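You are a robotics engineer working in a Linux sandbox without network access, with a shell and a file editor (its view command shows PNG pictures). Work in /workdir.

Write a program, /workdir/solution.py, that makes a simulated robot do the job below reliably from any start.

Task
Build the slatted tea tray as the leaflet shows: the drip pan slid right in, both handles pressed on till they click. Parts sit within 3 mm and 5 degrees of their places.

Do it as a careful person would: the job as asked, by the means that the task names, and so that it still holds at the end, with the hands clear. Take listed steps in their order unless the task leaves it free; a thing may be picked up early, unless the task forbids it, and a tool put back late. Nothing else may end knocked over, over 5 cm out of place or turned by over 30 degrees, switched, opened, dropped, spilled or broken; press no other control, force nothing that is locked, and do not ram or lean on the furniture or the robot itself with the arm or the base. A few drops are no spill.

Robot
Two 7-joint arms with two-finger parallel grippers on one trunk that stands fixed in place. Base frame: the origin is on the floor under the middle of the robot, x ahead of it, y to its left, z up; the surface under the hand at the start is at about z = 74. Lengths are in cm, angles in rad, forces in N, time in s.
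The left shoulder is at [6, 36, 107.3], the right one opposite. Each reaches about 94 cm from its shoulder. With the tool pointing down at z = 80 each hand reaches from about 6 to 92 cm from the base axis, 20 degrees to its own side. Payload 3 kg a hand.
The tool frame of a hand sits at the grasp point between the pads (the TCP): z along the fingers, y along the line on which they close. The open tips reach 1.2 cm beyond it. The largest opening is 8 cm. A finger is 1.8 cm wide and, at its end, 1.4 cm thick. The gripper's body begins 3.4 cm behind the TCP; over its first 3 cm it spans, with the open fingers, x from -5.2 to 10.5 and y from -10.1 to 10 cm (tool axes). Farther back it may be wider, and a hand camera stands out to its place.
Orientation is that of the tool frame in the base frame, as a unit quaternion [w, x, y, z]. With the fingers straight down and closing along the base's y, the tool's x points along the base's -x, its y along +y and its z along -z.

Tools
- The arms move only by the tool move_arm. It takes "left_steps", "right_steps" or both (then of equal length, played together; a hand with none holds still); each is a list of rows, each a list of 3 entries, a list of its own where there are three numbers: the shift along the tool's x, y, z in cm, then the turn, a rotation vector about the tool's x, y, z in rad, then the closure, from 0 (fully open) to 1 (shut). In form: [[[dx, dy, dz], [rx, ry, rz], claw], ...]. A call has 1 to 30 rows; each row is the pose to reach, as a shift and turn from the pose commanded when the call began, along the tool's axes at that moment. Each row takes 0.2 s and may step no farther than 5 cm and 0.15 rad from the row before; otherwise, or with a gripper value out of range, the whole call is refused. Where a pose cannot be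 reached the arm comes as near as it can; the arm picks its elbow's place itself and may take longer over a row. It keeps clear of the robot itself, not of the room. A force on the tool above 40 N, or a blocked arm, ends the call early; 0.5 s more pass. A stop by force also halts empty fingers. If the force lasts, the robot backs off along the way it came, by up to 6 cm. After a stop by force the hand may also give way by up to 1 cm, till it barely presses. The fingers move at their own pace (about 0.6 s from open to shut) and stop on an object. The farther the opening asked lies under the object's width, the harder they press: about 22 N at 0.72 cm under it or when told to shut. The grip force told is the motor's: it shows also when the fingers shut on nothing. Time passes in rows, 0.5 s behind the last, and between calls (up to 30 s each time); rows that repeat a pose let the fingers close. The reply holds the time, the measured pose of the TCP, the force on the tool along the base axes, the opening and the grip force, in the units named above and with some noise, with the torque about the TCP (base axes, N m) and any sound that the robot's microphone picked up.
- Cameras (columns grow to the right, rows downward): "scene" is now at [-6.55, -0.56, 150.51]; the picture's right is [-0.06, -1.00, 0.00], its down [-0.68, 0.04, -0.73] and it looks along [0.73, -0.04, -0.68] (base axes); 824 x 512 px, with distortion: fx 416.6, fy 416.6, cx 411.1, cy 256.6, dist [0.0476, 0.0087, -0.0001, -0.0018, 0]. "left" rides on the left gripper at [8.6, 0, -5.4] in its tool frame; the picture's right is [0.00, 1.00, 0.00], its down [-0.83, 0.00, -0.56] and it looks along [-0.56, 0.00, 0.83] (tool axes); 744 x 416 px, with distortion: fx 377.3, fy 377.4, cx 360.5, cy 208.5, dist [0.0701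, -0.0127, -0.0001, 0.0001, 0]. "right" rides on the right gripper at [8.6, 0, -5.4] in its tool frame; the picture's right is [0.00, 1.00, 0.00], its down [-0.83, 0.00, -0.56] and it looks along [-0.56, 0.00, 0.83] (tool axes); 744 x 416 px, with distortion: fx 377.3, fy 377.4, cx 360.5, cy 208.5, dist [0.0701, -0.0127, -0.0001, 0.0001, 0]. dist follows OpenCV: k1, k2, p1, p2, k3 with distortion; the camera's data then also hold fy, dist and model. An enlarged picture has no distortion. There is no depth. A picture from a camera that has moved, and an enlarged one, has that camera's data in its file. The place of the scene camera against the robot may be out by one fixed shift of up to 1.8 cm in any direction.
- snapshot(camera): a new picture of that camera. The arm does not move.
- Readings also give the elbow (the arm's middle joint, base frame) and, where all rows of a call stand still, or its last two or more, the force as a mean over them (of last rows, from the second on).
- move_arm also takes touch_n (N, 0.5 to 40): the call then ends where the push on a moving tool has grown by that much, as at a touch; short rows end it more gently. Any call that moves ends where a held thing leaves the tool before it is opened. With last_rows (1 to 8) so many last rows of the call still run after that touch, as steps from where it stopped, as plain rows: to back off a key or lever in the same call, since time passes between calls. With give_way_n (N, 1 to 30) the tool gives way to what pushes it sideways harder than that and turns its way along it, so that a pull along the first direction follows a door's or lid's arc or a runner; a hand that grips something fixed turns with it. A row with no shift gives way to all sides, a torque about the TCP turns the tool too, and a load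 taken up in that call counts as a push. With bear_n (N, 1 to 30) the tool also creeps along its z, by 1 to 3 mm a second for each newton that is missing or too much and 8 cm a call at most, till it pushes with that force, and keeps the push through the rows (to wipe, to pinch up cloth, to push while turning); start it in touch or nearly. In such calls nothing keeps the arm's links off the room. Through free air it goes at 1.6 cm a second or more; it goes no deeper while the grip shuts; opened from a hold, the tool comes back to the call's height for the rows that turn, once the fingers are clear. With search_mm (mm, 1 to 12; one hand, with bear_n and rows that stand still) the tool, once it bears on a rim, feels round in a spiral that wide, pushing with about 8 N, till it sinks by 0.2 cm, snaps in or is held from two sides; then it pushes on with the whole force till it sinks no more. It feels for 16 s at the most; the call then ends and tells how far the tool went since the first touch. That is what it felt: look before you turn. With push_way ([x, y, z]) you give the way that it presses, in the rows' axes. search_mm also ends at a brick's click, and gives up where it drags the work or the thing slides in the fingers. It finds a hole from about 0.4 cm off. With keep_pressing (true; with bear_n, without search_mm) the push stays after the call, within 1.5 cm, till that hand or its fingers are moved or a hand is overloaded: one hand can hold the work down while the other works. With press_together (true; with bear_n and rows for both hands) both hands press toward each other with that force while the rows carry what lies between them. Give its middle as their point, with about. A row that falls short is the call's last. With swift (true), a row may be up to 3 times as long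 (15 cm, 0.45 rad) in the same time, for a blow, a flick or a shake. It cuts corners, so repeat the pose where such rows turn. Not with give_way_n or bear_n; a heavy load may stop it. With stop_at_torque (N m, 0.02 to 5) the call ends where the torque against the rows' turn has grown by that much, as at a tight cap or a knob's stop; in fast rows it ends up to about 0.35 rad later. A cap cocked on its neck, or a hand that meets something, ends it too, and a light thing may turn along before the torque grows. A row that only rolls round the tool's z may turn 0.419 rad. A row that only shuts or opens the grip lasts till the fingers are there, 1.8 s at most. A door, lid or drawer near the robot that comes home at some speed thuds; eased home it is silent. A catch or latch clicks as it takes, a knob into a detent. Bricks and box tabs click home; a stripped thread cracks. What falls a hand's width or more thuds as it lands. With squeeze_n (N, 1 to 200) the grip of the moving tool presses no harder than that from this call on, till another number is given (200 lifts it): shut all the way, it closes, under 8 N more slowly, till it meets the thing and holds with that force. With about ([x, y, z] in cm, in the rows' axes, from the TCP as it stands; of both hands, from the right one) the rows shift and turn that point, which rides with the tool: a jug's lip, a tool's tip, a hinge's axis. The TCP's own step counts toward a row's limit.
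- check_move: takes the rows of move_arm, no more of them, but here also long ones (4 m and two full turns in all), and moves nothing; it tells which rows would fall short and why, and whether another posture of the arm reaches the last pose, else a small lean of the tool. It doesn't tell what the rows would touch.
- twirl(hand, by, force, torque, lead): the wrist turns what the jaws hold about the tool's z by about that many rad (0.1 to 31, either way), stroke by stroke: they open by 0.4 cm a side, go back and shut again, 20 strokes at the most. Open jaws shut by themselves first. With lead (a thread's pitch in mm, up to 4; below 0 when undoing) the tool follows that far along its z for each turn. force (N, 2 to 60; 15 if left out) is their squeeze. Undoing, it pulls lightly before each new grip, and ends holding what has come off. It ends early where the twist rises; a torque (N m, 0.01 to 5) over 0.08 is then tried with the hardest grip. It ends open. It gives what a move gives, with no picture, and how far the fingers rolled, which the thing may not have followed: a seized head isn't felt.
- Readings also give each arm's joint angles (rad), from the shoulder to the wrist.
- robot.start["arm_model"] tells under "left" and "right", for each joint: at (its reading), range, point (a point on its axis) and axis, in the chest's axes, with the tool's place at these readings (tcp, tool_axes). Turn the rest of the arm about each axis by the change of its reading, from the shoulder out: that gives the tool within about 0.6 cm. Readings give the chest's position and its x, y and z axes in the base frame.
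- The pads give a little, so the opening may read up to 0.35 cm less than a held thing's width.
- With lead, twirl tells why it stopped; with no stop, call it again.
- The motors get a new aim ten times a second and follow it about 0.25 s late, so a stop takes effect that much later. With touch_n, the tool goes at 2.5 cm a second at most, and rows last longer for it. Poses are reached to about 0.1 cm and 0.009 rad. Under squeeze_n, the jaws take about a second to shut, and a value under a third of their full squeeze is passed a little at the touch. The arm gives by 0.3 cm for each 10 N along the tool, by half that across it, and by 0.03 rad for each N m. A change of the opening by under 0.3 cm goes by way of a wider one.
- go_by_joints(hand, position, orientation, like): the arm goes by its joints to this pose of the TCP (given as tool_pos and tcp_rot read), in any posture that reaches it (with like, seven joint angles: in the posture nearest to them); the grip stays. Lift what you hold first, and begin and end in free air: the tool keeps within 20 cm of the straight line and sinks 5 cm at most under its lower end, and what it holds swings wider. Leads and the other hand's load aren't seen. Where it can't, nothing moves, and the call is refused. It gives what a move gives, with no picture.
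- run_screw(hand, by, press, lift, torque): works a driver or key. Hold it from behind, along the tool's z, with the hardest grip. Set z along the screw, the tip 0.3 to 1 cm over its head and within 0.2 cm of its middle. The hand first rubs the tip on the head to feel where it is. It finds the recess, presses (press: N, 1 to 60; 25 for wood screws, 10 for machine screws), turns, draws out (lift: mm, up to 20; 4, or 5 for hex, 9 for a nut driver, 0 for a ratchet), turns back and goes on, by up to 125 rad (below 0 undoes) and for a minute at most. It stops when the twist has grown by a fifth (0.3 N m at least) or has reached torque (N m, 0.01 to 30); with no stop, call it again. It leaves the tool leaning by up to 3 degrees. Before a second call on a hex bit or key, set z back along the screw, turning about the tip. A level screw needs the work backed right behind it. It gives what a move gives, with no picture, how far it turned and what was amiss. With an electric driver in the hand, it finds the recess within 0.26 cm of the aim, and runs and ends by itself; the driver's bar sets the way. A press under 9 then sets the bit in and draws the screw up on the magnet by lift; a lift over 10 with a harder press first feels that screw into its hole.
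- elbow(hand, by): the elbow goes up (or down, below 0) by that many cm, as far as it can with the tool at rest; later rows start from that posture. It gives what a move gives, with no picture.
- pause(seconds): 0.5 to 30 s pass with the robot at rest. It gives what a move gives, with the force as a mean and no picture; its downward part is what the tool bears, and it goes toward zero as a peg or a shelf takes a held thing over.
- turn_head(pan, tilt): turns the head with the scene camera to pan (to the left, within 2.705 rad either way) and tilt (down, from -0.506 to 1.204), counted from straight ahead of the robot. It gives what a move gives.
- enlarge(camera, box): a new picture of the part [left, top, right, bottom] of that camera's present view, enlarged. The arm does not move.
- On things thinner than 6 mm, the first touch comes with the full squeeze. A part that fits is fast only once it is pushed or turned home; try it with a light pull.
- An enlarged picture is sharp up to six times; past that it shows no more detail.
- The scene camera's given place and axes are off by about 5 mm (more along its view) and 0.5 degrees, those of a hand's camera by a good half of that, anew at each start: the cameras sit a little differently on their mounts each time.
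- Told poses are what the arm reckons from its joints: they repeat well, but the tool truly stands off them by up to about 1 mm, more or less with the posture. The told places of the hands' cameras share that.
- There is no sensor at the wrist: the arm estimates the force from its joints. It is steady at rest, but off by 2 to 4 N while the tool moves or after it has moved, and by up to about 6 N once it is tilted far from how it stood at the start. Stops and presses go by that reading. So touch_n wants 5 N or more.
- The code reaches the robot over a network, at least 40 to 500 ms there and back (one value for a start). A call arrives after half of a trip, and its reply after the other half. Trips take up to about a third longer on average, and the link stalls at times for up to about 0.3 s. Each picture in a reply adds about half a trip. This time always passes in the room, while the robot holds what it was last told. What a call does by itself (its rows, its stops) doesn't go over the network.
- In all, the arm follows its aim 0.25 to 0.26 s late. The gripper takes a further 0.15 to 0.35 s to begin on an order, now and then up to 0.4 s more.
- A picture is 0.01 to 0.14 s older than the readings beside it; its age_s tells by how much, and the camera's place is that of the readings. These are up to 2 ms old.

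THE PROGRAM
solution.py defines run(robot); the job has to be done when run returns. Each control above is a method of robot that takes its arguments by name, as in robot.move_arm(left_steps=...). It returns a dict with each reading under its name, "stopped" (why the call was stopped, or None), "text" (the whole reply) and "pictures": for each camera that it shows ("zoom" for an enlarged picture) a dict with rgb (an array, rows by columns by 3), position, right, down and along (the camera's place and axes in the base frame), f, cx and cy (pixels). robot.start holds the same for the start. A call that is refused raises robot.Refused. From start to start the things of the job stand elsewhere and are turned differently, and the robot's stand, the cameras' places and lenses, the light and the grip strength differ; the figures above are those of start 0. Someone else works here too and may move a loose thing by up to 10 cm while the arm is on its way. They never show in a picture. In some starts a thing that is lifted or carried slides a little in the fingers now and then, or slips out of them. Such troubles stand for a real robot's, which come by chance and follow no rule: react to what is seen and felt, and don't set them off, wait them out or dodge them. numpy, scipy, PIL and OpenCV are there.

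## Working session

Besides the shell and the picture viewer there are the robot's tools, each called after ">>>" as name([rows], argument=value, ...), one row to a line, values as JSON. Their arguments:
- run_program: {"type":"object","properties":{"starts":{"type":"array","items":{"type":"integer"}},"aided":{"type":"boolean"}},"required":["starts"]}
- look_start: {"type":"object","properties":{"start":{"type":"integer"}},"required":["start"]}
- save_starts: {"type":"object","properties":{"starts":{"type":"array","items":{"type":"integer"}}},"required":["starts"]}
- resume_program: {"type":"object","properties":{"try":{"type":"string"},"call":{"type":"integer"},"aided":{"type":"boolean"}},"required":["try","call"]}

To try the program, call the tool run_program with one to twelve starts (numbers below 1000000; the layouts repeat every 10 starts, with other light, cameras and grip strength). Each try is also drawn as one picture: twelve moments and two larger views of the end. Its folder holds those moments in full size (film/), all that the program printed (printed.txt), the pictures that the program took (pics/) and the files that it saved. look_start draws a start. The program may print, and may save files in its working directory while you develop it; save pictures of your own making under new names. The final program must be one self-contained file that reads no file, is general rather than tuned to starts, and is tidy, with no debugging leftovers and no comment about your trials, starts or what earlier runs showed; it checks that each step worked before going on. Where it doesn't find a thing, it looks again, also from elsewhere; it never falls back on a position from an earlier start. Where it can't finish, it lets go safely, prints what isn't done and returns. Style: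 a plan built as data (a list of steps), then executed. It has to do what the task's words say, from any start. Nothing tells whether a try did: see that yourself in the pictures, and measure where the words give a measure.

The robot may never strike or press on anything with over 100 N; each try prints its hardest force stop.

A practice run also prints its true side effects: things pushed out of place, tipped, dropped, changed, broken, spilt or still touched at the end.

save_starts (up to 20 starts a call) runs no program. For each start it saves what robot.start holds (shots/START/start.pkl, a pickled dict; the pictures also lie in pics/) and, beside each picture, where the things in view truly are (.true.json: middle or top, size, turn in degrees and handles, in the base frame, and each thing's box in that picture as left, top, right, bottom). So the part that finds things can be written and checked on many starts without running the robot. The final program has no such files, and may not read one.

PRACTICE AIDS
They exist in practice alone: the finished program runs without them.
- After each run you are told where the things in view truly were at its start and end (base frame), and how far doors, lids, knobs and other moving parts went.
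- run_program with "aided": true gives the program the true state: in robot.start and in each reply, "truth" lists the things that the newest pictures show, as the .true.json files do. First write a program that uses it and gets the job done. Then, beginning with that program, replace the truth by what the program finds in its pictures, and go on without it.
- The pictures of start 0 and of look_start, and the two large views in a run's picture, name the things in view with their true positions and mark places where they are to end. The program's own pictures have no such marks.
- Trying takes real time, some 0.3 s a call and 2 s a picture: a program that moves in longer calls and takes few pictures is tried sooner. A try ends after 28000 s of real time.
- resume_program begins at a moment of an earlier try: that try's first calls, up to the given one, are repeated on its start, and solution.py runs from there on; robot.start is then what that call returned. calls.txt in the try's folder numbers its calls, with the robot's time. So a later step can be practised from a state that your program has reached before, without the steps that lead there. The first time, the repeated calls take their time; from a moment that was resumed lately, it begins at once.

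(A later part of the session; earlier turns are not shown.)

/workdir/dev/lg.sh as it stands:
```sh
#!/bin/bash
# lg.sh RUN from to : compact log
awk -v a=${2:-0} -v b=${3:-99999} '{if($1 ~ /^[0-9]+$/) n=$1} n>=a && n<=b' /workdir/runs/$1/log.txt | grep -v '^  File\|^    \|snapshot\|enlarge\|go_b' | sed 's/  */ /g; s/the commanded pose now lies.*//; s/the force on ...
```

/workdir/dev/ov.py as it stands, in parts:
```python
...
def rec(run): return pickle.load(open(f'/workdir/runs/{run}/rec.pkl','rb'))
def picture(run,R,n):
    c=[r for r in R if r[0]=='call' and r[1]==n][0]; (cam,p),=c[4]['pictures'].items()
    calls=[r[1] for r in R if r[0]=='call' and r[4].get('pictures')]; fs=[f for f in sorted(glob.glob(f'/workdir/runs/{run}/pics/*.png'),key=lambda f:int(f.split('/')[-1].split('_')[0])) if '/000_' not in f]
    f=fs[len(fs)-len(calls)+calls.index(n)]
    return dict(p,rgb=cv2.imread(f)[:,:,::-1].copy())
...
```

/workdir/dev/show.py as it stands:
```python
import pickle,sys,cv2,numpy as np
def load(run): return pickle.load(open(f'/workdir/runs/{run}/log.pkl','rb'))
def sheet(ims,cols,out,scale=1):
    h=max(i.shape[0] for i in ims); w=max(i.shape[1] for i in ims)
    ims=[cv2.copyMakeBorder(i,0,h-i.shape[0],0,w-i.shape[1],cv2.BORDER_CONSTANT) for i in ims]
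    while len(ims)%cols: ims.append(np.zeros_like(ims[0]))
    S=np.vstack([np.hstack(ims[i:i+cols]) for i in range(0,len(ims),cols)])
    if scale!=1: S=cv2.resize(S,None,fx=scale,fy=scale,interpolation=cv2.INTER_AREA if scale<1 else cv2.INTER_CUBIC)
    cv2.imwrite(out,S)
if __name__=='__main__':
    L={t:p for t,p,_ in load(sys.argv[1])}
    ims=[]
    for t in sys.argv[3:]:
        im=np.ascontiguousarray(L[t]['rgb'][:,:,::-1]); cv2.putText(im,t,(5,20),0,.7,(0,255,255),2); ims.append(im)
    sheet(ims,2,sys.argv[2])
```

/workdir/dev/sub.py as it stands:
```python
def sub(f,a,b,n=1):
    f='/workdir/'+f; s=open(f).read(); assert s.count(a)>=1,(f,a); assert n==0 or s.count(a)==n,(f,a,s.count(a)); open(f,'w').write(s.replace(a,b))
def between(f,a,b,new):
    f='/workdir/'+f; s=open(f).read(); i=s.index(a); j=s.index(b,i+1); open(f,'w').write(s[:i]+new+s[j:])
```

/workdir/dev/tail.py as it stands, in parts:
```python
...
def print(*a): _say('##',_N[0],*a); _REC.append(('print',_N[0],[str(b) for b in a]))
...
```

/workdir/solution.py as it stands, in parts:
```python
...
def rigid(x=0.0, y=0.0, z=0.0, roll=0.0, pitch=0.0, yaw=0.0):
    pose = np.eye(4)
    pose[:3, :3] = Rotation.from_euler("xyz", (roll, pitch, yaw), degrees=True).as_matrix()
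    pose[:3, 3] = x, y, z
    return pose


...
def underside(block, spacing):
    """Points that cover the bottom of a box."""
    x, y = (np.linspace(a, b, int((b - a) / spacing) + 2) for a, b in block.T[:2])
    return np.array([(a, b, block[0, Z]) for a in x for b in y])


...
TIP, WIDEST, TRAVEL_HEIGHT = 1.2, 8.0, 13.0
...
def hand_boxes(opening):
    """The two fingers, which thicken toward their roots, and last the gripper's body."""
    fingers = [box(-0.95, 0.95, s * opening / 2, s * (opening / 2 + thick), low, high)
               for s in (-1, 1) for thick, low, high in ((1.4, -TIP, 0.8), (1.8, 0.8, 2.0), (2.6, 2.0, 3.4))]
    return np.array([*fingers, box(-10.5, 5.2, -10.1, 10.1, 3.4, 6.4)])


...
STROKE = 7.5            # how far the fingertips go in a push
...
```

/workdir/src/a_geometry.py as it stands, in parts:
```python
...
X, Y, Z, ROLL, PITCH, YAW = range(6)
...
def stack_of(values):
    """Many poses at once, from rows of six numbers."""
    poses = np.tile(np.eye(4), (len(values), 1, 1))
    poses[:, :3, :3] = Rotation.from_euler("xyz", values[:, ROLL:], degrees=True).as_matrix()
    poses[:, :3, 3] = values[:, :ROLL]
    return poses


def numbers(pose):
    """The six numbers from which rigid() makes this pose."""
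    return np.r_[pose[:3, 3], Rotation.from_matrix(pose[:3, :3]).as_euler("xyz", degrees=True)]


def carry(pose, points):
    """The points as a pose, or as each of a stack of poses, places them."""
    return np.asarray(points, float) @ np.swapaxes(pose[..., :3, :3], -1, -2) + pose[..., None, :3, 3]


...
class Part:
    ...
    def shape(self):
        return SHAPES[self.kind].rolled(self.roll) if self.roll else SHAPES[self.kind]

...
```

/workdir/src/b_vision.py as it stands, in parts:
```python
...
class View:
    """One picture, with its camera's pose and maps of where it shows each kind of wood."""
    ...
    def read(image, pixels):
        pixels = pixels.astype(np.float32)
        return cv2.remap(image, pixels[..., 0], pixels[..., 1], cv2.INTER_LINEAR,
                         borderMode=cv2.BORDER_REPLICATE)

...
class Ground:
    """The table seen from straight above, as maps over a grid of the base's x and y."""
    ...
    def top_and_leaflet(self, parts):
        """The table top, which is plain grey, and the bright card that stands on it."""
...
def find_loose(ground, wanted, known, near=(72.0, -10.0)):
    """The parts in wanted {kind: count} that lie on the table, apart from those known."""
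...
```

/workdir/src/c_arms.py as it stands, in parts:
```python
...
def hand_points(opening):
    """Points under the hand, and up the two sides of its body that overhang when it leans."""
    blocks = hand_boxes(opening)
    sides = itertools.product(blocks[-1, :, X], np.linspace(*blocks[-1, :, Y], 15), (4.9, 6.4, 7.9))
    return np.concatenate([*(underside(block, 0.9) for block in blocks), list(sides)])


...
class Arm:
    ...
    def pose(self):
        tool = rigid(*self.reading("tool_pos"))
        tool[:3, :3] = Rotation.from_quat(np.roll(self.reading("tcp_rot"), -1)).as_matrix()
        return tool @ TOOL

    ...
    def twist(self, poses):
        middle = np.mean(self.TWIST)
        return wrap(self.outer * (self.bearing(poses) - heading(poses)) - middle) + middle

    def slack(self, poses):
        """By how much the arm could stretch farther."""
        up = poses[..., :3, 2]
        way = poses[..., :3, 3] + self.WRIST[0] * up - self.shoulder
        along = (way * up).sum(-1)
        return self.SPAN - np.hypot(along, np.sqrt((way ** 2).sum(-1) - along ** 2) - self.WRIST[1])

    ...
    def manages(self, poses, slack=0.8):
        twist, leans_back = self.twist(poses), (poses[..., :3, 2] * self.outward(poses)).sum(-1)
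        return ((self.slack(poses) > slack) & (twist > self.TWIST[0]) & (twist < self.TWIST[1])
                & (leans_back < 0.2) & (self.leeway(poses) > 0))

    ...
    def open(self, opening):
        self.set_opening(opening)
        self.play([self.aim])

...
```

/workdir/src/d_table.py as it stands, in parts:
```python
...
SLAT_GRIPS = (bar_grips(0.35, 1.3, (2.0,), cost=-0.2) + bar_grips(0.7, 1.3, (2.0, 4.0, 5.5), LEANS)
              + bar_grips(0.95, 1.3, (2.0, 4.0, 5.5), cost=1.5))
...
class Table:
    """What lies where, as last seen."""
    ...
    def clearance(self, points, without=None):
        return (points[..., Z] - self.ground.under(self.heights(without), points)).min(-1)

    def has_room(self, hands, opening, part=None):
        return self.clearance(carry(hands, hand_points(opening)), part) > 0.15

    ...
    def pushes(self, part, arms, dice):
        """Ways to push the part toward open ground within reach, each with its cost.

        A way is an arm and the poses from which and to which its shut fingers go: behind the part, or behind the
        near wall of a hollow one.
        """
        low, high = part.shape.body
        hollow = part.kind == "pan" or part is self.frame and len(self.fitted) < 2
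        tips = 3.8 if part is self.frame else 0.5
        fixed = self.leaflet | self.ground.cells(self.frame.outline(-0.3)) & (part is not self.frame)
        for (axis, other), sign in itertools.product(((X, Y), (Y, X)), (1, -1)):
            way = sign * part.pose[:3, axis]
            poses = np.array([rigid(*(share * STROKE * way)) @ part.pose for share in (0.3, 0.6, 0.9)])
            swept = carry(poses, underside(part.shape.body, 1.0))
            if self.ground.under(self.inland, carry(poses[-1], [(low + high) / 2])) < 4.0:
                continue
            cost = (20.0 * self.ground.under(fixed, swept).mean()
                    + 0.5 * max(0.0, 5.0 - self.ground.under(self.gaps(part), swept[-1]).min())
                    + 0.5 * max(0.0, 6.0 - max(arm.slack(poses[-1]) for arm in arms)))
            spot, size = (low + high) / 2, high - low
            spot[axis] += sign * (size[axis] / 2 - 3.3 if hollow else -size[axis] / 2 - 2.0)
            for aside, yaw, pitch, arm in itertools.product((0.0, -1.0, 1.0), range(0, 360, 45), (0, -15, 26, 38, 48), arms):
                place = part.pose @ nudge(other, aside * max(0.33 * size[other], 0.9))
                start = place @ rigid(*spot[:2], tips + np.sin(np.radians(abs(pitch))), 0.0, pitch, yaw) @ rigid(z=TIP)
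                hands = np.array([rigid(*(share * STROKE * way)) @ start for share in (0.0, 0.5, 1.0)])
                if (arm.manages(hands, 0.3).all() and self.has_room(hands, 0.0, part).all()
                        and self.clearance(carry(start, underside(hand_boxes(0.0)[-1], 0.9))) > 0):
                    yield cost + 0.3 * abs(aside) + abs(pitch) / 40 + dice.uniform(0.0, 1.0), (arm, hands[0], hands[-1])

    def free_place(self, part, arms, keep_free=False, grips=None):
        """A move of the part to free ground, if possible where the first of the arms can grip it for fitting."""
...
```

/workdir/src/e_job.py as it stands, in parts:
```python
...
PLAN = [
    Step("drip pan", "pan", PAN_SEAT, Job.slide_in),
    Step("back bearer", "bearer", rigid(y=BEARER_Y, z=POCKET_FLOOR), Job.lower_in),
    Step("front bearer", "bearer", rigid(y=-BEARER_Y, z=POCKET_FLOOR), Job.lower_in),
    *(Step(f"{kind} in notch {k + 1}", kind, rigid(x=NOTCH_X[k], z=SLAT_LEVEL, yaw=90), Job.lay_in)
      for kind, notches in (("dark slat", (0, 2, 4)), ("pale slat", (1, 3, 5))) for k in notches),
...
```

View /workdir/pics/a.png

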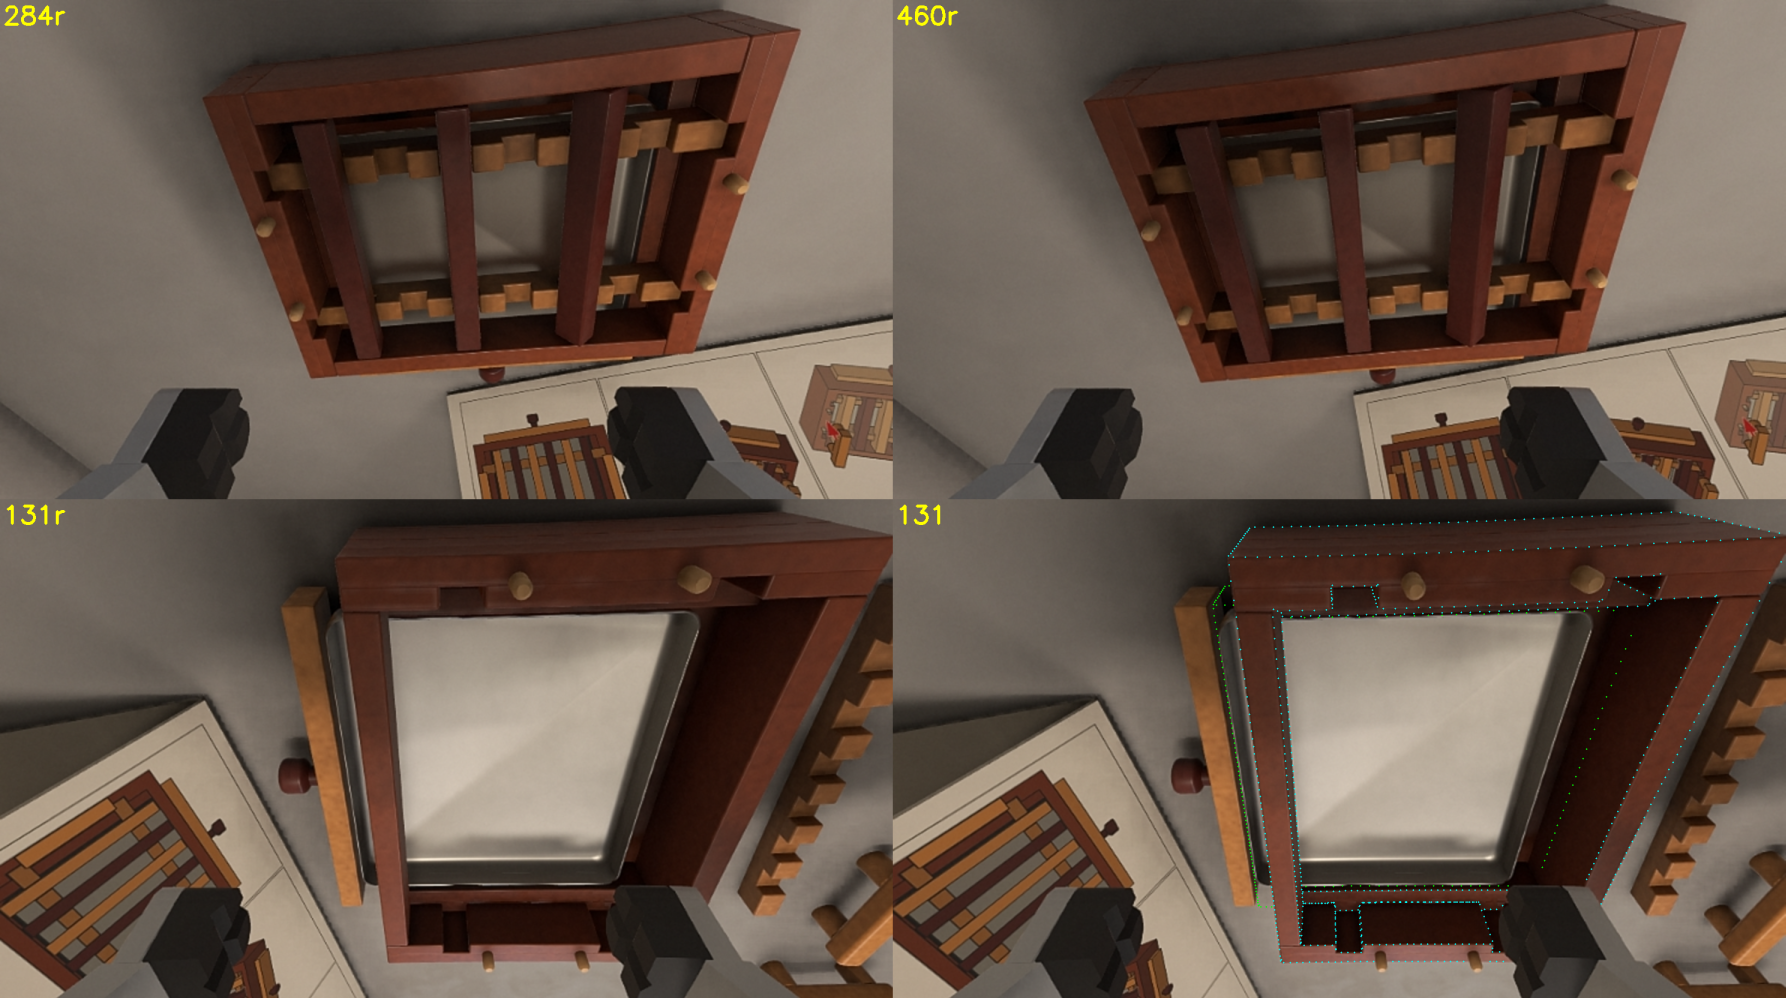

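```bash
cd /workdir; python3 - <<'E'
import glob,pickle,re,numpy as np
rows=[]
for f in sorted(glob.glob('runs/0[1-4]*/log.txt')):
    n=int(f[5:8])
    if n<18 or 22<=n<=40: continue
    L=open(f).read().split('\n')
    for i,l in enumerate(L):
        m=re.match(r'## (\d+) moving: held \[(.*)\] (\S+)',l)
        if m:
            v=[float(x) for x in m.group(2).split()]
            nxt=[x for x in L[i+1:i+30] if x.startswith('##') and 'now' not in x and 'peck' not in x][:1]
            rows.append((f[5:16],m.group(1),v,nxt[0] if nxt else ''))
z=np.array([r[2][2] for r in rows if 'slat' in r[3]]); print(len(z),np.percentile(z,[1,5,25,50,75,95,99]))
for r in rows:
    if 'slat' in r[3] and (r[2][2]<-0.19 or 'moving' not in r[3]): print(r[0],r[1],r[2],r[3][:110])
print('pan checks')
for f in sorted(glob.glob('runs/0[1-4]*/log.txt')):
    n=int(f[5:8])
    if n<21 or 22<=n<=40: continue
    L=open(f).read().split('\n')
    print(f[5:16],[re.findall(r'\[[^\]]*\]',L[i-1])[-1] for i,l in enumerate(L) if 'moving: drip pan' in l])
E
grep -h -c "slipped" runs/041*/log.txt; grep -h -B2 "slipped" runs/041_start{71,76,80}/log.txt runs/021*/log.txt | grep -v "^--" | cut -c1-120 | grep -E "left the|##"
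```

```text
131 [-0.295 -0.23  -0.11  -0.03   0.02   0.065  0.107]
018_start51 309 [-0.03, 0.03, 0.01, -0.02, -0.3, 0.0] ## 332 pale slat in notch 6: it does not go into its notches
018_start53 277 [0.02, -0.0, -0.23, 0.04, 5.09, -0.27] ## 277 pale slat in notch 6: the pale slat has slid in the fingers
018_start58 180 [0.08, -0.04, -0.04, 0.0, 0.03, -0.17] ## 203 dark slat in notch 1: it does not go into its notches
020_start61 211 [-0.18, 0.05, -0.47, -0.01, -0.17, 0.25] ## 211 dark slat in notch 5: the dark slat has slid in the fingers
021_start63 189 [-0.3, 0.05, -0.21, 0.02, -0.56, -0.28] ## 198 moving: dark slat in notch 3 [-0.07  0.01 -0.07 -0.    0.14 -0.09] 0.84
021_start67 197 [-0.16, 0.07, -0.25, -0.01, -1.17, -0.05] ## 206 moving: dark slat in notch 3 [-0.04  0.03 -0.05  0.    0.1   0.1 ] 0.97
041_start71 225 [-0.13, 0.1, -0.2, -0.15, -0.63, 0.08] ## 234 moving: dark slat in notch 5 [-0.05  0.05 -0.12  0.    0.08  0.03] 0.89
041_start74 210 [-0.12, -0.05, -0.23, 0.1, 0.58, -0.03] ## 219 moving: dark slat in notch 5 [-0.06 -0.02  0.02 -0.    0.58 -0.22] 0.96
041_start76 200 [-0.13, -0.04, -0.23, -0.12, 0.49, 0.04] ## 209 moving: dark slat in notch 3 [-0.03  0.04 -0.06 -0.   -0.07  0.06] 0.91
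041_start76 233 [-0.17, -0.04, -0.21, -0.01, 0.78, 0.0] ## 242 moving: dark slat in notch 5 [-0.08  0.   -0.    0.    0.47 -0.14] 0.95
041_start77 274 [-0.1, -0.09, -0.26, 0.04, -1.07, 0.07] ## 276 dark slat in notch 5: the part slipped out of the fingers
041_start78 302 [-0.07, -0.01, -0.2, 0.11, 0.67, -0.18] ## 311 moving: dark slat in notch 5 [-0.08  0.02 -0.    0.    0.59  0.05] 0.85
041_start79 175 [-0.02, -0.01, -0.24, 0.04, -0.55, -0.39] ## 184 moving: dark slat in notch 3 [-0.06 -0.04 -0.13  0.    0.11  0.04] 0.91
041_start80 261 [-0.13, 0.08, -0.31, -0.01, -0.7, 0.13] ## 270 moving: dark slat in notch 5 [-0.08  0.01 -0.13  0.    0.41  0.55] 0.89
pan checks
021_start60 ['[0.96 0.78 0.46]', '[1.   0.84 0.67]']
021_start63 ['[0.94 0.76 0.44]', '[0.98 0.78 0.42]']
021_start64 ['[0.95 0.73 0.27]', '[1.   0.97 0.81]']
021_start65 ['[0.95 0.78 0.59]', '[0.93 0.95 0.83]', '[0.97 0.93 0.92]']
021_start66 ['[0.95 0.7  0.42]', '[0.98 0.97 0.86]']
021_start67 ['[0.89 0.74 0.43]', '[0.96 0.85 0.46]']
021_start69 ['[0.96 0.84 0.53]', '[0.99 0.97 0.7 ]']
021_start70 ['[0.98 0.79 0.58]', '[0.96 0.75 0.56]']
041_start71 ['[0.91 0.55 0.24]', '[0.99 0.82 0.41]']
041_start72 ['[0.89 0.53 0.35]', '[0.94 0.68 0.63]']
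041_start73 ['[0.92 0.7  0.45]', '[1.   0.85 0.51]']
041_start74 ['[0.93 0.8  0.52]', '[0.99 0.93 0.68]']
041_start75 ['[0.93 0.7  0.57]', '[0.96 0.75 0.63]']
041_start76 ['[0.92 0.75 0.37]', '[0.84 0.94 0.81]']
041_start77 ['[0.93 0.6  0.27]', '[ 0.72 -0.77 -0.39]']
041_start78 ['[0.87 0.75 0.41]', '[0.92 0.81 0.25]']
041_start79 ['[0.9  0.77 0.49]', '[0.97 0.93 0.39]']
041_start80 ['[0.93 0.8  0.44]', '[0.97 0.81 0.24]', '[0.96 0.81 0.34]']
2
0
0
0
0
2
4
0
0
2
## 273 pale slat in notch 4: the part slipped out of the fingers
## 285 pale slat in notch 4: the part slipped out of the fingers
## 109 front bearer: the part slipped out of the fingers
## 152 dark slat in notch 1: the part slipped out of the fingers
## 43 drip pan: the part slipped out of the fingers
## 356 pale slat in notch 6: the part slipped out of the fingers
## 251 pale slat in notch 2: the part slipped out of the fingers
## 139 dark slat in notch 1: the part slipped out of the fingers
```

```bash
cd /workdir; cat > dev/t_72.py <<'E'
import sys,time; sys.path.insert(0,'dev')
from ov import *
run='041_start72'; R=rec(run)
st=[r for r in R if r[0]=='state' and r[1]<=204][-1]; n=st[1]; s=st[2]
st0=[r for r in R if r[0]=='state'][0]
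def table(st,top=None,leaf=None):
    n,s=st[1],st[2]
    n=max(r[1] for r in R if r[0]=='call' and r[2]=='enlarge' and r[1]<=n)
    p=picture(run,R,n); g=Ground(View(p,shift=s['shift']),s['level'])
    frame=Part('frame',s['frame']); fitted=[Part(x.kind,frame.pose@x.seat) for x in PLAN[:s['done']]]
    loose=find_loose(g,collections.Counter(x.kind for x in PLAN[s['done']:]),[frame,*fitted])
    if top is None: top,leaf=g.top_and_leaflet([frame,*loose])
    return Table(g,top,leaf,frame,fitted,loose),top,leaf
T0,top,leaf=table(st0); T,_,_=table(st,top,leaf)
class L: readings={'chest position':[0,0,107.3],'right_tool_pos':[50,-30,100],'left_tool_pos':[50,30,100],'right_tcp_rot':[0,0,1,0],'left_tcp_rot':[0,0,1,0]}
L.readings['chest position']=[r for r in R if r[0]=='call'][0][4]['chest position']
arms=[Arm(L,'right',None),Arm(L,'left',None)]
part=[p for p in T.loose if p.kind=='dark slat'][0]; print(numbers(part.pose),L.readings['chest position'],T.ground.level)
ys=T.ground.y[T.leaflet]; xs=T.ground.x[T.leaflet]; print('leaflet',xs.min(),xs.max(),ys.min(),ys.max())
a=arms[1]
for g in sorted(SLAT_GRIPS,key=lambda g:-a.slack(part.pose@g.taking))[:14]:
    h=part.pose@g.taking; print(numbers(g.taking),round(a.slack(h),2),a.twist(h).round(),a.manages(h),T.clearance(carry(h,hand_points(g.opening)),part).round(2),T.clearance(carry(h,hand_points(g.opening)[:-90]),part).round(2))
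print(T.free_place(part,arms).cost, len(list(T.pushes(part,arms,np.random.default_rng(0)))))
E
python3 dev/t_72.py; grep -h -A6 -E "moving the dark slat" runs/0{15_start42,18_start52,19_start52,20_start62}/log.txt | grep -E "fit" | cut -c1-110; grep -h "truly\|dark s\[9" runs/020_start62/log.txt | head -2 | cut -c1-250
```

```text
[92.47 23.19 74.14  0.    0.   67.9 ] [0.01, 0.01, 107.3] 74.14
leaflet 92.75 103.75 -34.5 13.75
[ -6.02   0.19   1.77   9.    26.   180.  ] -2.56 100.0 False -2.34 -2.34
[ -5.87   0.19   1.83  -9.   -18.    -0.  ] -2.62 -80.0 False -1.98 -1.98
[ -5.87   0.19   1.83   9.    18.   180.  ] -2.62 100.0 False -1.96 -1.96
[ -6.15   0.19   1.69   9.    33.   180.  ] -2.64 100.0 False -2.77 -2.77
[ -4.52   0.19   1.77   9.    26.   180.  ] -2.71 101.0 False -1.84 -1.84
[ -4.65   0.19   1.69   9.    33.   180.  ] -2.74 101.0 False -3.64 -3.64
[ -4.37   0.19   1.83  -9.   -18.    -0.  ] -2.81 -79.0 False -2.02 -2.02
[ -4.37   0.19   1.83   9.    18.   180.  ] -2.81 101.0 False -0.39 -0.39
[ -5.71   0.19   1.87  -9.   -10.     0.  ] -2.83 -80.0 False -0.59 -0.59
[ -5.71   0.19   1.87   9.    10.   180.  ] -2.83 100.0 False -0.36 -0.36
[ -2.65   0.19   1.69   9.    33.   180.  ] -2.93 102.0 False -1.42 -1.42
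[ -2.52   0.19   1.77   9.    26.   180.  ] -2.94 102.0 False -0.1 -0.1
[ -4.21   0.19   1.87  -9.   -10.     0.  ] -3.06 -79.0 False -1.13 -1.13
[ -4.21   0.19   1.87   9.    10.   180.  ] -3.06 101.0 False 0.12 0.12
inf 0
   fit 193 dark slat [83.42 14.33 74.07  0.    0.   -0.47] [1.   0.85 0.15] 245
   fit 225 dark slat [85.04 10.22 74.07  0.    0.    4.13] [0.95 0.89 0.41] 246
   fit 267 dark slat [88.13 23.94 74.07  0.    0.   43.1 ] [0.97 0.97 0.79] 317
   fit 137 dark slat [83.4  14.25 74.18  0.    0.   -0.35] [1.   0.9  0.15] 332
   fit 170 dark slat [  85.04   10.13   74.18    0.      0.   -175.72] [0.99 0.91 0.34] 331
   fit 213 dark slat [88.16 23.84 74.18  0.    0.   43.67] [0.95 0.97 0.88] 332
   survey real 98 cpu 14 frame [  80.84   -9.   -111.63] pan[80,-31,-171] pale s[64,16,170] pale s[66,30,104] bearer[61,-19,88] dark s[93,23,68] dark s[85,10,4] bearer[64,-37,92] pale s[67,8,168] dark s[84,14,-1] handle[63,0,0] handle[63,-4,11]
   survey real 135 cpu 18 frame [  80.84   -9.   -111.64] bearer[61,-19,88] pan[80,-34,-165] pale s[64,16,170] pale s[66,30,104] dark s[93,23,68] dark s[85,10,4] bearer[64,-37,92] pale s[67,8,168] dark s[84,14,-1] handle[63,0,0] handle[63,-4,11]
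```

```bash
cd /workdir; grep -n -E "##" runs/020_start62/log.txt | grep -v "moving:" | head; L=$(grep -n -i -E "## [0-9]+ (rak|draw|pull)" runs/020_start62/log.txt | head -1 | cut -d: -f1); sed -n "$L,$((L+14))p" runs/020_start62/log.txt | cut -c1-170; ls old; grep -l "def hooks" -r old runs/020_start62 2>/dev/null
```

```text
57:## 36 moving the pan with the right hand
73:## 48 moving the frame with the right hand
123:## 86 moving the frame with the right hand
192:## 132 moving the dark slat with the left hand
238:## 165 moving the dark slat with the left hand
284:## 198 drawing the dark slat nearer with the left hand
298:## 210 moving the dark slat with the left hand
377:## 265 pale slat in notch 4: the part slipped out of the fingers
412:## 289 moving the pale slat with the left hand
573:## 387 The tray is built.
## 198 drawing the dark slat nearer with the left hand
199 r move 3  [ 65.02 -24.99  96.    -0.11  -0.11  -0.23] w 7.97 F [1.1, 0.8, 0.5] t 429.7 
200 r go_b 0  [ 49.97 -37.01 122.02   0.    -0.11   0.  ] w 7.97 F [2.2, 0.0, 0.7] t 432.1 
201 l go_b 0  [64.97 25.06 96.05  0.   -0.11  0.  ] w 2.62 F [0.4, -1.5, -0.8] t 434.9 
202 l move 26  [  88.07   20.23   88.6    -0.16   31.93 -160.89] w 0.0 F [-0.2, -1.0, 0.3] t 441.0 
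203 l move 7  [ 92.5   19.28  80.21   0.07  38.11 168.62] w 0.0 F [0.9, -1.1, -0.2] t 443.4 
204 l move 14 {'touch_n': 6.0} [ 92.51  19.25  76.24   0.12  38.12 168.75] w 0.0 F [2.8, 0.4, 1.5] t 447.2 
205 l move 13 {'touch_n': 15.0} [ 85.2   18.04  76.23   0.12  38.12 168.75] w 0.0 F [0.3, -0.8, 0.6] t 451.8 
206 l move 3  [ 84.29  18.48  78.17   0.12  38.12 168.75] w 0.0 F [1.8, 0.5, -0.2] t 453.2 
207 l move 26  [ 70.03  23.3   93.73   0.23   9.95 -49.35] w 0.0 F [1.2, -0.5, -0.9] t 459.2 
208 l move 8  [65.03 25.   96.04 -0.11  0.11  0.23] w 0.0 F [1.5, -1.2, -1.7] t 461.7 
209 l go_b 0  [ 50.04  37.02 122.05  -0.34  -0.    -0.11] w 0.0 F [-0.1, -1.2, -0.9] t 463.8 
210 enlarge scene
   survey real 612 cpu 48 frame [ 76.06 -25.22  99.5 ] pale s[64,16,170] pale s[66,30,104] dark s[89,24,43] pale s[67,8,168] handle[63,0,0] handle[63,-4,11]
## 210 moving the dark slat with the left hand
src_012
runs/020_start62/solution.py
```

```bash
cd /workdir; sed -n '/def hooks/,/def free_place/p' runs/020_start62/solution.py; sed -n '/def rake/,/def set_aside/p' runs/020_start62/solution.py; cat >> dev/t_72.py <<'E'
print('---')
way=part.pose[:3,Y]
for aside in (-4.4,-5.6):
 for back in (2.65,2.0):
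  for yaw in range(45,180,45):
   for pitch in (26,38,48):
    start=part.pose@rigid(aside,-back,0.5+np.sin(np.radians(pitch)),0,pitch,yaw)@rigid(z=TIP)
    hands=np.array([rigid(*(s*STROKE*way))@start for s in (0,.5,1)])
    print(aside,back,yaw,pitch,numbers(start),a.slack(hands).round(1),a.twist(hands).round(),T.clearance(carry(hands,hand_points(0.)),part).round(1),T.clearance(carry(start,underside(hand_boxes(0.)[-1],.9))).round(1))
E
python3 dev/t_72.py | sed -n '/---/,$p'
```

```text
    def hooks(self, part, arms):
        """Ways to draw the part inward: an arm, its pose with the fingertips behind the near edge, and the way."""
        low, high = part.shape.body
        for (yaw, pitch), share, arm in itertools.product(HOOKS, (0.0, -0.35, 0.35), arms):
            start = (low + high)[:2] / 2 + (share * (high - low)[X], 0.0)
            spot = part.pose @ rigid(*start, max(0.45, high[Z] - 2.2) + np.sin(np.radians(abs(pitch))))
            way = np.r_[(66.0, 15.0 * arm.outer) - spot[:2, 3], 0.0]
            way /= np.linalg.norm(way)
            own = (way @ part.pose[:3, :3])[:2] + 1e-9
            edge = np.min((np.where(own > 0, high[:2], low[:2]) - start) / own)
            hand = rigid(*(spot[:3, 3] + (edge - 3.3) * way), pitch=pitch, yaw=arm.bearing(spot) + yaw) @ rigid(z=TIP)
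            if arm.manages(hand, 0.3) and self.has_room(hand, 0.0, part):
                yield arm, hand, way

    def free_place(self, part, arms, keep_free=None, grips=None):
    def rake(self, parts):
        """Draw a part that no grip can take inward, with the fingertips behind its near edge."""
        for part in parts:
            for arm, hook, way in self.table.hooks(part, self.arms):
                print(f"drawing the {part.kind} nearer with the {arm.side} hand")
                arm.set_opening(0.0)
                self.travel(arm, arm.within_reach(raised(hook, 4.0)))
                arm.feel(hook, pace=0.3, touch_n=6.0)
                arm.feel(rigid(*(7.5 * way)) @ arm.aim, pace=0.6, touch_n=15.0)
                arm.feel(rigid(*(-0.6 * way)) @ arm.aim @ rigid(z=2.5), pace=1.0)
                return self.survey()
        raise Trouble(f"the {parts[0].kind} cannot be moved from where it lies")

    def set_aside(self, parts, keep_free=None):
---
-4.4 2.65 45 26 [ 93.06  18.6   76.16   0.    26.   112.9 ] [-4.8 -1.3  2.2] [-124. -124. -123.] [0.5 0.5 0.5] 1.2
-4.4 2.65 45 38 [ 92.98  18.79  76.2    0.    38.   112.9 ] [-3.7 -0.2  3.3] [-124. -124. -123.] [0.5 0.5 0.5] -0.1
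-4.4 2.65 45 48 [ 92.92  18.94  76.19  -0.    48.   112.9 ] [-3.1  0.3  3.7] [-124. -124. -123.] [0.5 0.5 0.5] -1.1
-4.4 2.65 90 26 [ 92.78  18.31  76.16   0.    26.   157.9 ] [-1.6  1.9  5.5] [191. 191. 192.] [0.5 0.5 0.5] 1.6
-4.4 2.65 90 38 [ 92.58  18.39  76.2    0.    38.   157.9 ] [0.2 3.7 7.2] [191. 191. 192.] [0.5 0.5 0.5] 1.5
-4.4 2.65 90 48 [ 92.44  18.45  76.19   0.    48.   157.9 ] [0.9 4.3 7.8] [191. 191. 192.] [0.5 0.5 0.5] 0.5
-4.4 2.65 135 26 [  92.78   17.91   76.16    0.     26.   -157.1 ] [-2.8  0.8  4.5] [145. 146. 146.] [-1.9  0.5  0.5] -1.9
-4.4 2.65 135 38 [  92.59   17.83   76.2     0.     38.   -157.1 ] [-1.   2.6  6.1] [145. 146. 146.] [-0.9  0.5  0.5] -0.9
-4.4 2.65 135 48 [  92.45   17.77   76.19    0.     48.   -157.1 ] [-0.2  3.4  7. ] [145. 146. 146.] [0.5 0.5 0.5] 0.5
-4.4 2.0 45 26 [ 92.46  18.84  76.16   0.    26.   112.9 ] [-4.2 -0.7  2.9] [-124. -124. -123.] [0.5 0.5 0.5] 1.2
-4.4 2.0 45 38 [ 92.38  19.04  76.2    0.    38.   112.9 ] [-3.1  0.4  3.9] [-124. -124. -123.] [0.5 0.5 0.5] -0.1
-4.4 2.0 45 48 [ 92.32  19.18  76.19  -0.    48.   112.9 ] [-2.5  0.9  4.3] [-124. -123. -123.] [0.5 0.5 0.5] -1.1
-4.4 2.0 90 26 [ 92.18  18.56  76.16   0.    26.   157.9 ] [-1.   2.6  6.1] [191. 191. 192.] [0.5 0.5 0.5] 2.8
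-4.4 2.0 90 38 [ 91.98  18.64  76.2    0.    38.   157.9 ] [0.8 4.4 7.8] [191. 191. 192.] [0.5 0.5 0.5] 1.5
-4.4 2.0 90 48 [ 91.84  18.69  76.19   0.    48.   157.9 ] [1.5 4.9 8.4] [191. 191. 192.] [0.5 0.5 0.5] 0.5
-4.4 2.0 135 26 [  92.18   18.15   76.16    0.     26.   -157.1 ] [-2.2  1.5  5.1] [145. 146. 146.] [-0.8  0.5  0.5] -0.8
-4.4 2.0 135 38 [  91.98   18.07   76.2     0.     38.   -157.1 ] [-0.4  3.2  6.8] [145. 146. 146.] [0.5 0.5 0.5] 0.7
-4.4 2.0 135 48 [  91.84   18.01   76.19    0.     48.   -157.1 ] [0.5 4.  7.6] [145. 146. 146.] [0.5 0.5 0.5] 0.5
-5.6 2.65 45 26 [ 92.61  17.49  76.16   0.    26.   112.9 ] [-4.5 -1.   2.6] [-125. -125. -124.] [0.5 0.5 0.5] 1.2
-5.6 2.65 45 38 [ 92.53  17.68  76.2    0.    38.   112.9 ] [-3.4  0.2  3.6] [-125. -124. -124.] [0.5 0.5 0.5] -0.1
-5.6 2.65 45 48 [ 92.47  17.82  76.19  -0.    48.   112.9 ] [-2.8  0.7  4.1] [-125. -124. -124.] [0.5 0.5 0.5] -1.1
-5.6 2.65 90 26 [ 92.33  17.2   76.16   0.    26.   157.9 ] [-1.4  2.2  5.7] [190. 190. 191.] [0.5 0.5 0.5] 0.9
-5.6 2.65 90 38 [ 92.13  17.28  76.2    0.    38.   157.9 ] [0.4 4.  7.5] [190. 190. 191.] [0.5 0.5 0.5] 1.5
-5.6 2.65 90 48 [ 91.99  17.34  76.19   0.    48.   157.9 ] [1.1 4.5 8. ] [190. 190. 191.] [0.5 0.5 0.5] 0.5
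-5.6 2.65 135 26 [  92.33   16.8    76.16    0.     26.   -157.1 ] [-2.6  1.   4.6] [145. 145. 145.] [-3.5  0.5  0.5] -3.5
-5.6 2.65 135 38 [  92.13   16.71   76.2     0.     38.   -157.1 ] [-0.9  2.7  6.3] [144. 145. 145.] [-1.9  0.5  0.5] -1.9
-5.6 2.65 135 48 [  91.99   16.65   76.19    0.     48.   -157.1 ] [-0.   3.5  7.1] [144. 145. 145.] [-0.4  0.5  0.5] -0.4
-5.6 2.0 45 26 [ 92.01  17.73  76.16   0.    26.   112.9 ] [-3.9 -0.4  3.2] [-125. -124. -124.] [0.5 0.5 0.5] 1.2
-5.6 2.0 45 38 [ 91.93  17.93  76.2    0.    38.   112.9 ] [-2.8  0.8  4.2] [-125. -124. -124.] [0.5 0.5 0.5] -0.1
-5.6 2.0 45 48 [ 91.87  18.07  76.19  -0.    48.   112.9 ] [-2.2  1.3  4.7] [-125. -124. -124.] [0.5 0.5 0.5] -1.1
-5.6 2.0 90 26 [ 91.73  17.44  76.16   0.    26.   157.9 ] [-0.8  2.8  6.4] [190. 190. 191.] [0.5 0.5 0.5] 2.8
-5.6 2.0 90 38 [ 91.53  17.52  76.2    0.    38.   157.9 ] [1.1 4.6 8.1] [190. 190. 191.] [0.5 0.5 0.5] 1.5
-5.6 2.0 90 48 [ 91.39  17.58  76.19   0.    48.   157.9 ] [1.7 5.1 8.6] [190. 190. 191.] [0.5 0.5 0.5] 0.5
-5.6 2.0 135 26 [  91.73   17.04   76.16    0.     26.   -157.1 ] [-2.   1.6  5.2] [145. 145. 146.] [-2.3  0.5  0.5] -2.3
-5.6 2.0 135 38 [  91.53   16.96   76.2     0.     38.   -157.1 ] [-0.3  3.3  6.9] [145. 145. 145.] [-0.3  0.5  0.5] -0.3
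-5.6 2.0 135 48 [  91.39   16.9    76.19    0.     48.   -157.1 ] [0.6 4.2 7.7] [144. 145. 145.] [0.5 0.5 0.5] 0.5
```

```bash
cd /workdir; python3 - <<'E'
import sys; sys.path.insert(0,'dev')
from sub import *
f='src/d_table.py'
between(f,'            spot, size = (low + high) / 2, high - low\n','    def free_place','''            spots = np.zeros((len(yaws), 6))
            spots[:, other] = middle[other] + asides * max(size[other], 2.7)
            spots[:, axis] = middle[axis] + sign * (size[axis] / 2 - 3.3 if hollow else -size[axis] / 2 - 2.0)
            spots[:, Z], spots[:, PITCH], spots[:, YAW] = tips + np.sin(np.radians(np.abs(pitches))), pitches, yaws
            starts = part.pose @ stack_of(spots) @ rigid(z=TIP)
            hands = np.array([rigid(*(share * STROKE * way)) @ starts for share in (0.0, 0.5, 1.0)])
            costs = cost + np.abs(asides) + np.abs(pitches) / 40 + dice.uniform(0.0, 1.0) + dice.uniform(0.0, 0.5, len(yaws))
            for arm in arms:
                roomy = (k for k in sorted(np.flatnonzero(arm.manages(hands, 0.3).all(0)), key=lambda k: costs[k])
                         if self.has_room(hands[:, k], 0.0, part).all() and self.clearance(carry(starts[k], body)) > 0)
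                for k in itertools.islice(roomy, 1):
                    yield costs[k], (arm, hands[0, k], hands[-1, k])

''')
sub(f,'''        low, high = part.shape.body
        hollow''','''        middle, size = part.shape.body.mean(0), np.ptp(part.shape.body, axis=0)
        body = underside(hand_boxes(0.0)[-1], 0.9)
        asides, pitches, yaws = np.transpose(list(itertools.product(
            (0.0, -0.33, 0.33, -0.42, 0.42), (0, -15, 26, 38, 48), range(0, 360, 15))))
        hollow''')
sub(f,'carry(poses[-1], [(low + high) / 2])','carry(poses[-1], [middle])')
E
sed -i '/^print(.---.)/,$d' dev/t_72.py; cat >> dev/t_72.py <<'E'
t=time.time()
for c,(arm,a0,a1) in T.pushes(part,arms,np.random.default_rng(0)): print(c,arm.side,numbers(a0),numbers(a1),arm.slack(a0),arm.twist(a0))
print(time.time()-t)
for dx,dy,yaw in [(1,0,68),(0,0,90),(1,0,90),(0,0,110),(0,-4,68),(2,5,68),(0,5,90),(-2,0,90),(-1,0,90)]:
    T.loose.remove(part); part=Part('dark slat',rigid(92.47+dx,23.19+dy,74.14,yaw=yaw)); T.loose.append(part); T._heights={}
    print(dx,dy,yaw,T.free_place(part,arms).cost,[round(c,1) for c,_ in T.pushes(part,arms,np.random.default_rng(0))])
E
python3 dev/t_72.py | tail -13
python3 - <<'E'
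import glob,re,collections,numpy as np
d=collections.defaultdict(list)
for f in sorted(glob.glob('/workdir/runs/0[2-4]*/log.txt')):
    n=int(f.split('/')[3][:3])
    if n not in (20,21,41): continue
    L=open(f).read().split('\n')
    for i,l in enumerate(L):
        m=re.match(r'## \d+ moving: (drip pan|\w+ bearer|\w+ slat|\w+ handle).*\] (\S+)$',l)
        if m and float(m.group(2))>.55:
            v=[float(x) for x in re.findall(r'\[([^\]]*)\]',L[i-1])[-1].split()]
            d[m.group(1).split()[-1] if 'slat' not in l else m.group(1)].append(v)
for k,v in d.items(): v=np.array(v); print(k,len(v),np.sort(v[:,0])[:4],np.sort(v[:,1])[:4])
E
```

```text
inf 2
8.38114167224875 left [ 94.18  31.67  76.2    0.    38.   172.9 ] [ 91.36  24.73  76.2    0.    38.   172.9 ] 0.3636906098633972 184.29074886489855
5.803658550837971 left [ 92.07  17.07  76.2    0.    38.   172.9 ] [ 85.12  19.89  76.2    0.    38.   172.9 ] 0.5070806635252865 174.6932760892148
0.02747368812561035
1 0 68 inf []
0 0 90 inf [np.float64(11.1), np.float64(5.9)]
1 0 90 inf [np.float64(12.1)]
0 0 110 inf [np.float64(13.2), np.float64(6.0), np.float64(12.3)]
0 -4 68 inf [np.float64(9.6), np.float64(9.3)]
2 5 68 inf []
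0 5 90 inf [np.float64(8.6)]
-2 0 90 inf [np.float64(8.9), np.float64(4.4), np.float64(12.5)]
-1 0 90 inf [np.float64(9.8), np.float64(5.1)]
pan 51 [0.72 0.84 0.85 0.87] [-0.77 -0.01  0.    0.  ]
bearer 58 [0.78 0.8  0.82 0.84] [0.08 0.09 0.15 0.19]
dark slat 84 [0.81 0.81 0.82 0.83] [0.26 0.27 0.28 0.29]
pale slat 74 [0.75 0.76 0.8  0.87] [0.26 0.26 0.27 0.28]
handle 48 [0.66 0.68 0.69 0.7 ] [0.92 0.93 0.94 0.94]
```

```bash
cd /workdir; dev/lg.sh 041_start75 140 150 170; echo; dev/lg.sh 041_start78 92 112 170; echo;  dev/lg.sh 041_start71 155 165 200; echo; dev/lg.sh 041_start79 199 209 200; echo;  dev/lg.sh 041_start80 270 280 200
```

```text
 survey real 482 cpu 47 frame [ 76.1 -26.39 -70.82] bearer[59,-38,90] pale s[76,26,171] pale s[71,5,92] dark s[94,22,159] pale s[64,11,110] dark s[81,14,154] dark s[85,-1
143 r move 15 [ 59.04 -38.24 83.57 -9.09 -0.03 89.6 ] w 2.62 F [0.6, 0.7, -0.1] t 296.9 
 fit 144 bearer [ 59.74 -38.97 74.11 0. 0. 90.67] [0.85 0.71 0.15] 402
 sides {'bearer': 1.57, 90: 0.86, 180: 1.38}
145 r move 2 [ 59.54 -38.97 78.53 -8.84 -0.02 90.81] w 2.62 F [0.3, 0.1, 0.5] t 299.1 
146 r move 5 {'touch_n': 10.0} [ 59.63 -39. 76.77 -8.84 -0.02 90.81] w 2.62 F [0.1, -0.3, 1.0] t 300.8 stopped in row 5 (right hand): TOUCH; 
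## 146 front bearer: the right hand did not get there (stopped in row 5 (right hand): TOUCH; 
147 r move 1 [ 59.63 -38.99 76.77 -8.84 -0.02 90.81] w 3.43 F [0.0, -0.2, 0.3] t 301.8 
148 r move 5 [ 58.91 -39.01 80.74 -8.84 -0.02 90.81] w 3.43 F [1.4, 0.3, -0.1] t 303.4 
149 r move 16 [ 64.96 -25.02 96.05 0.11 -0.11 -0.23] w 3.43 F [-0.5, -0.8, -0.8] t 307.2 

92 r move 1 [ 83.97 -25.74 77.24 0.24 -0.24 90. ] w 4.17 F [1.7, -0.5, -2.3] t 207.4 
93 r move 16 [ 65.01 -24.98 96.04 0.23 -0.11 -0.34] w 4.17 F [1.4, -0.3, -1.8] t 211.3 
 survey real 331 cpu 37 frame [ 75.94 -23.43 90.32] bearer[58,-27,96] bearer[63,-29,90] pale s[61,17,136] dark s[87,8,159] dark s[82,0,3] pale s[66,7,176] dark s[77,18,13
97 r move 12 [ 83.34 -27.86 88.55 0.08 -0.24 89.84] w 7.96 F [-0.5, -0.5, 0.9] t 223.1 
 fit 98 frame [ 75.92 -23.43 74.12 0. 0. 89.83] [0.79 0.75 0.89] 578
 fit 98 pan [ 84.59 -23.39 74.67 0. -0.29 89.9 ] [0.92 0.81 0.25] 165
## 98 moving: drip pan [ 0.07 -0.07 0.05 0. -0.29 0.08] 0.92
99 r move 7 [ 62.54 -29.32 83.42 -9. -0.07 90.17] w 2.56 F [-0.5, -0.1, -1.3] t 226.2 
 fit 100 bearer [ 62.79 -29.24 74.12 0. 0. -90.31] [0.97 0.73 0.25] 414
 sides {'bearer': 1.71, 90: 0.92, 180: 1.78}
101 r move 2 [ 62.61 -29.28 78.51 -9. 0.06 89.67] w 2.56 F [0.2, -1.0, 0.1] t 228.8 
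102 r move 5 {'touch_n': 10.0} [ 62.64 -29.26 77.33 -9. 0.06 89.67] w 2.56 F [-0.1, -1.4, -1.0] t 230.5 stopped in row 4 (right hand): TOUCH; 
## 102 back bearer: the right hand did not get there (stopped in row 4 (right hand): TOUCH; 
103 r move 1 [ 62.64 -29.26 77.34 -9. 0.06 89.67] w 3.36 F [-0.1, -1.7, -0.9] t 231.7 
104 r move 4 [ 61.93 -29.2 81.24 -9. 0.06 89.67] w 3.36 F [0.5, -0.9, -1.6] t 233.3 
105 r move 16 [ 65. -24.98 96.01 -0.11 0.11 -0.34] w 3.36 F [0.0, -1.4, -1.2] t 237.2 
 survey real 370 cpu 42 frame [ 75.94 -23.43 90.33] pale s[61,17,136] bearer[58,-27,96] dark s[82,0,3] dark s[87,8,159] pale s[66,7,176] dark s[77,18,133] bearer[61,-36,9
## 107 moving the bearer with the right hand
109 r move 15 [ 61.23 -38.56 83.51 -0.09 -10.14 90.09] w 2.56 F [0.2, -1.1, -1.0] t 250.6 
 fit 110 ('bearer', 180) [ 61.3 -37.47 74.12 0. 0. 89.73] [0.97 0.77 0.58] 295
 sides {'bearer': 1.51, 90: 0.91, 180: 1.74}
## 110 back bearer: the bearer lies on another face than it seemed to
111 r move 1 [ 61.24 -38.52 83.46 -0.01 -10.06 90.08] w 3.36 F [0.4, -1.0, -2.1] t 253.1 
112 r move 5 [ 61.24 -39.25 87.36 -0.01 -10.06 90.08] w 3.36 F [1.0, -1.9, -1.7] t 254.9 

156 l move 26 [ 80.04 8.45 83.48 0.23 0.01 174.38] w 2.61 F [-1.2, 1.2, 0.5] t 332.9 
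 fit 157 dark slat [ 84.39 7.93 74.12 0. 0. 174.26] [0.95 0.99 0.94] 207
 sides {'dark slat': 1.94, 90: 1.31}
158 l move 2 [ 80.34 8.33 78.66 0.23 0.01 174.5 ] w 2.61 F [-0.8, -0.1, 1.1] t 334.9 
159 l move 5 {'touch_n': 10.0} [ 80.44 8.38 76.08 -0.11 -0.01 174.16] w 2.61 F [-1.0, -1.0, 0.6] t 336.6 
160 l move 1 [ 80.44 8.37 75.98 -0.11 -0.01 174.16] w 0.0 F [-1.9, -0.6, 0.5] t 337.9 
## 160 dark slat in notch 3: the fingers shut to 0.00 cm on what should be 1.3 cm wide
161 l move 1 [ 80.44 8.38 75.99 -0.11 -0.01 174.16] w 0.79 F [-2.2, -0.6, 0.5] t 339.3 
162 l move 4 [ 80.43 8.29 80.03 -0.11 -0.01 174.16] w 0.79 F [-1.3, 0.2, -0.5] t 340.8 
163 l move 26 [65.65 24.27 95.63 -0.01 0.11 -7.22] w 0.79 F [-1.3, 0.6, -0.2] t 346.8 
164 l move 1 [64.99 24.99 95.99 -0. 0.23 -0.11] w 0.79 F [-0.2, -0.6, -0.6] t 347.9 

200 r move 20 [ 75.91 -2.43 83.95 -0.21 -0.09 135.84] w 2.66 F [0.6, -1.6, -1.2] t 407.8 
 fit 201 dark slat [ 76.08 -2.61 74.1 0. 0. 135.46] [0.89 0.97 0.88] 289
 sides {'dark slat': 1.86, 90: 1.34}
202 r move 2 [ 76.12 -2.63 79.16 -0.06 -0.15 135.23] w 2.66 F [-0.6, -0.7, 0.0] t 410.2 
203 r move 5 {'touch_n': 10.0} [ 76.14 -2.6 76.81 -0.32 -0.13 135.23] w 2.63 F [-1.7, -2.7, 5.1] t 412.0 
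204 r move 1 [ 76.18 -2.55 76.82 -0.34 0.23 135.69] w 0.0 F [-0.4, -2.0, 4.7] t 413.3 
## 204 dark slat in notch 5: the fingers shut to 0.00 cm on what should be 1.3 cm wide
205 r move 1 [ 76.21 -2.54 76.82 -0.34 0.23 135.69] w 0.81 F [0.3, -1.4, -0.9] t 415.4 
206 r move 5 [ 76.03 -2.64 80.43 0.47 0.07 135.7 ] w 0.81 F [0.1, -0.2, -0.4] t 417.2 
207 r move 21 [ 64.92 -24.95 95.88 0. -0.11 -0.23] w 0.81 F [1.1, -0.7, -1.2] t 422.1 
 survey real 661 cpu 54 frame [ 78.33 -28.19 80.16] pale s[66,9,-1] dark s[81,-6,137] pale s[68,21,176] pale s[67,16,174] handle[64,2,127] handle[63,-6,33]
## 209 moving the dark slat with the right hand

 fit 270 frame [ 77.44 -28.15 74.14 0. 0. 100.24] [0.93 0.92 0.84] 720
 fit 270 dark slat [ 76.77 -24.01 77.61 0. 0.41 -169.21] [0.89 0.49 0.27] 248
## 270 moving: dark slat in notch 5 [-0.08 0.01 -0.13 0. 0.41 0.55] 0.89
271 r move 12 [67. 8.36 84.09 0. 0. -0.57] w 2.59 F [-0.3, -0.4, -0.9] t 540.0 
 fit 272 pale slat [67.07 8.24 74.14 0. 0. -0.63] [0.95 0.92 0.41] 329
 sides {'pale slat': 1.87, 90: 1.34}
273 r move 2 [67.12 8.22 79.05 0. -0.11 -0.57] w 2.59 F [0.7, 0.1, -1.7] t 541.8 
274 r move 5 {'touch_n': 10.0} [67.12 8.23 76.43 0. -0.11 -0.57] w 2.59 F [0.0, 0.1, -2.9] t 543.5 
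275 r move 1 [67.12 8.2 76.42 0. -0.11 -0.57] w 0.0 F [0.2, 1.2, -3.6] t 544.8 
## 275 pale slat in notch 2: the fingers shut to 0.00 cm on what should be 1.3 cm wide
276 r move 1 [67.12 8.2 76.42 0. -0.11 -0.57] w 0.8 F [0.4, 1.1, -2.6] t 546.0 
277 r move 4 [67.13 8.19 80.46 0. -0.11 -0.57] w 0.8 F [-0.6, 0.4, -1.0] t 547.4 
278 r move 11 [ 64.94 -25. 96.01 0.46 0.23 0.12] w 0.8 F [0.4, 0.1, -0.8] t 550.2 
 survey real 883 cpu 72 frame [ 77.63 -28.25 100.56] pale s[61,25,127] pale s[72,1,-3] pale s[70,22,82] handle[66,-8,43] handle[58,-2,107]
```

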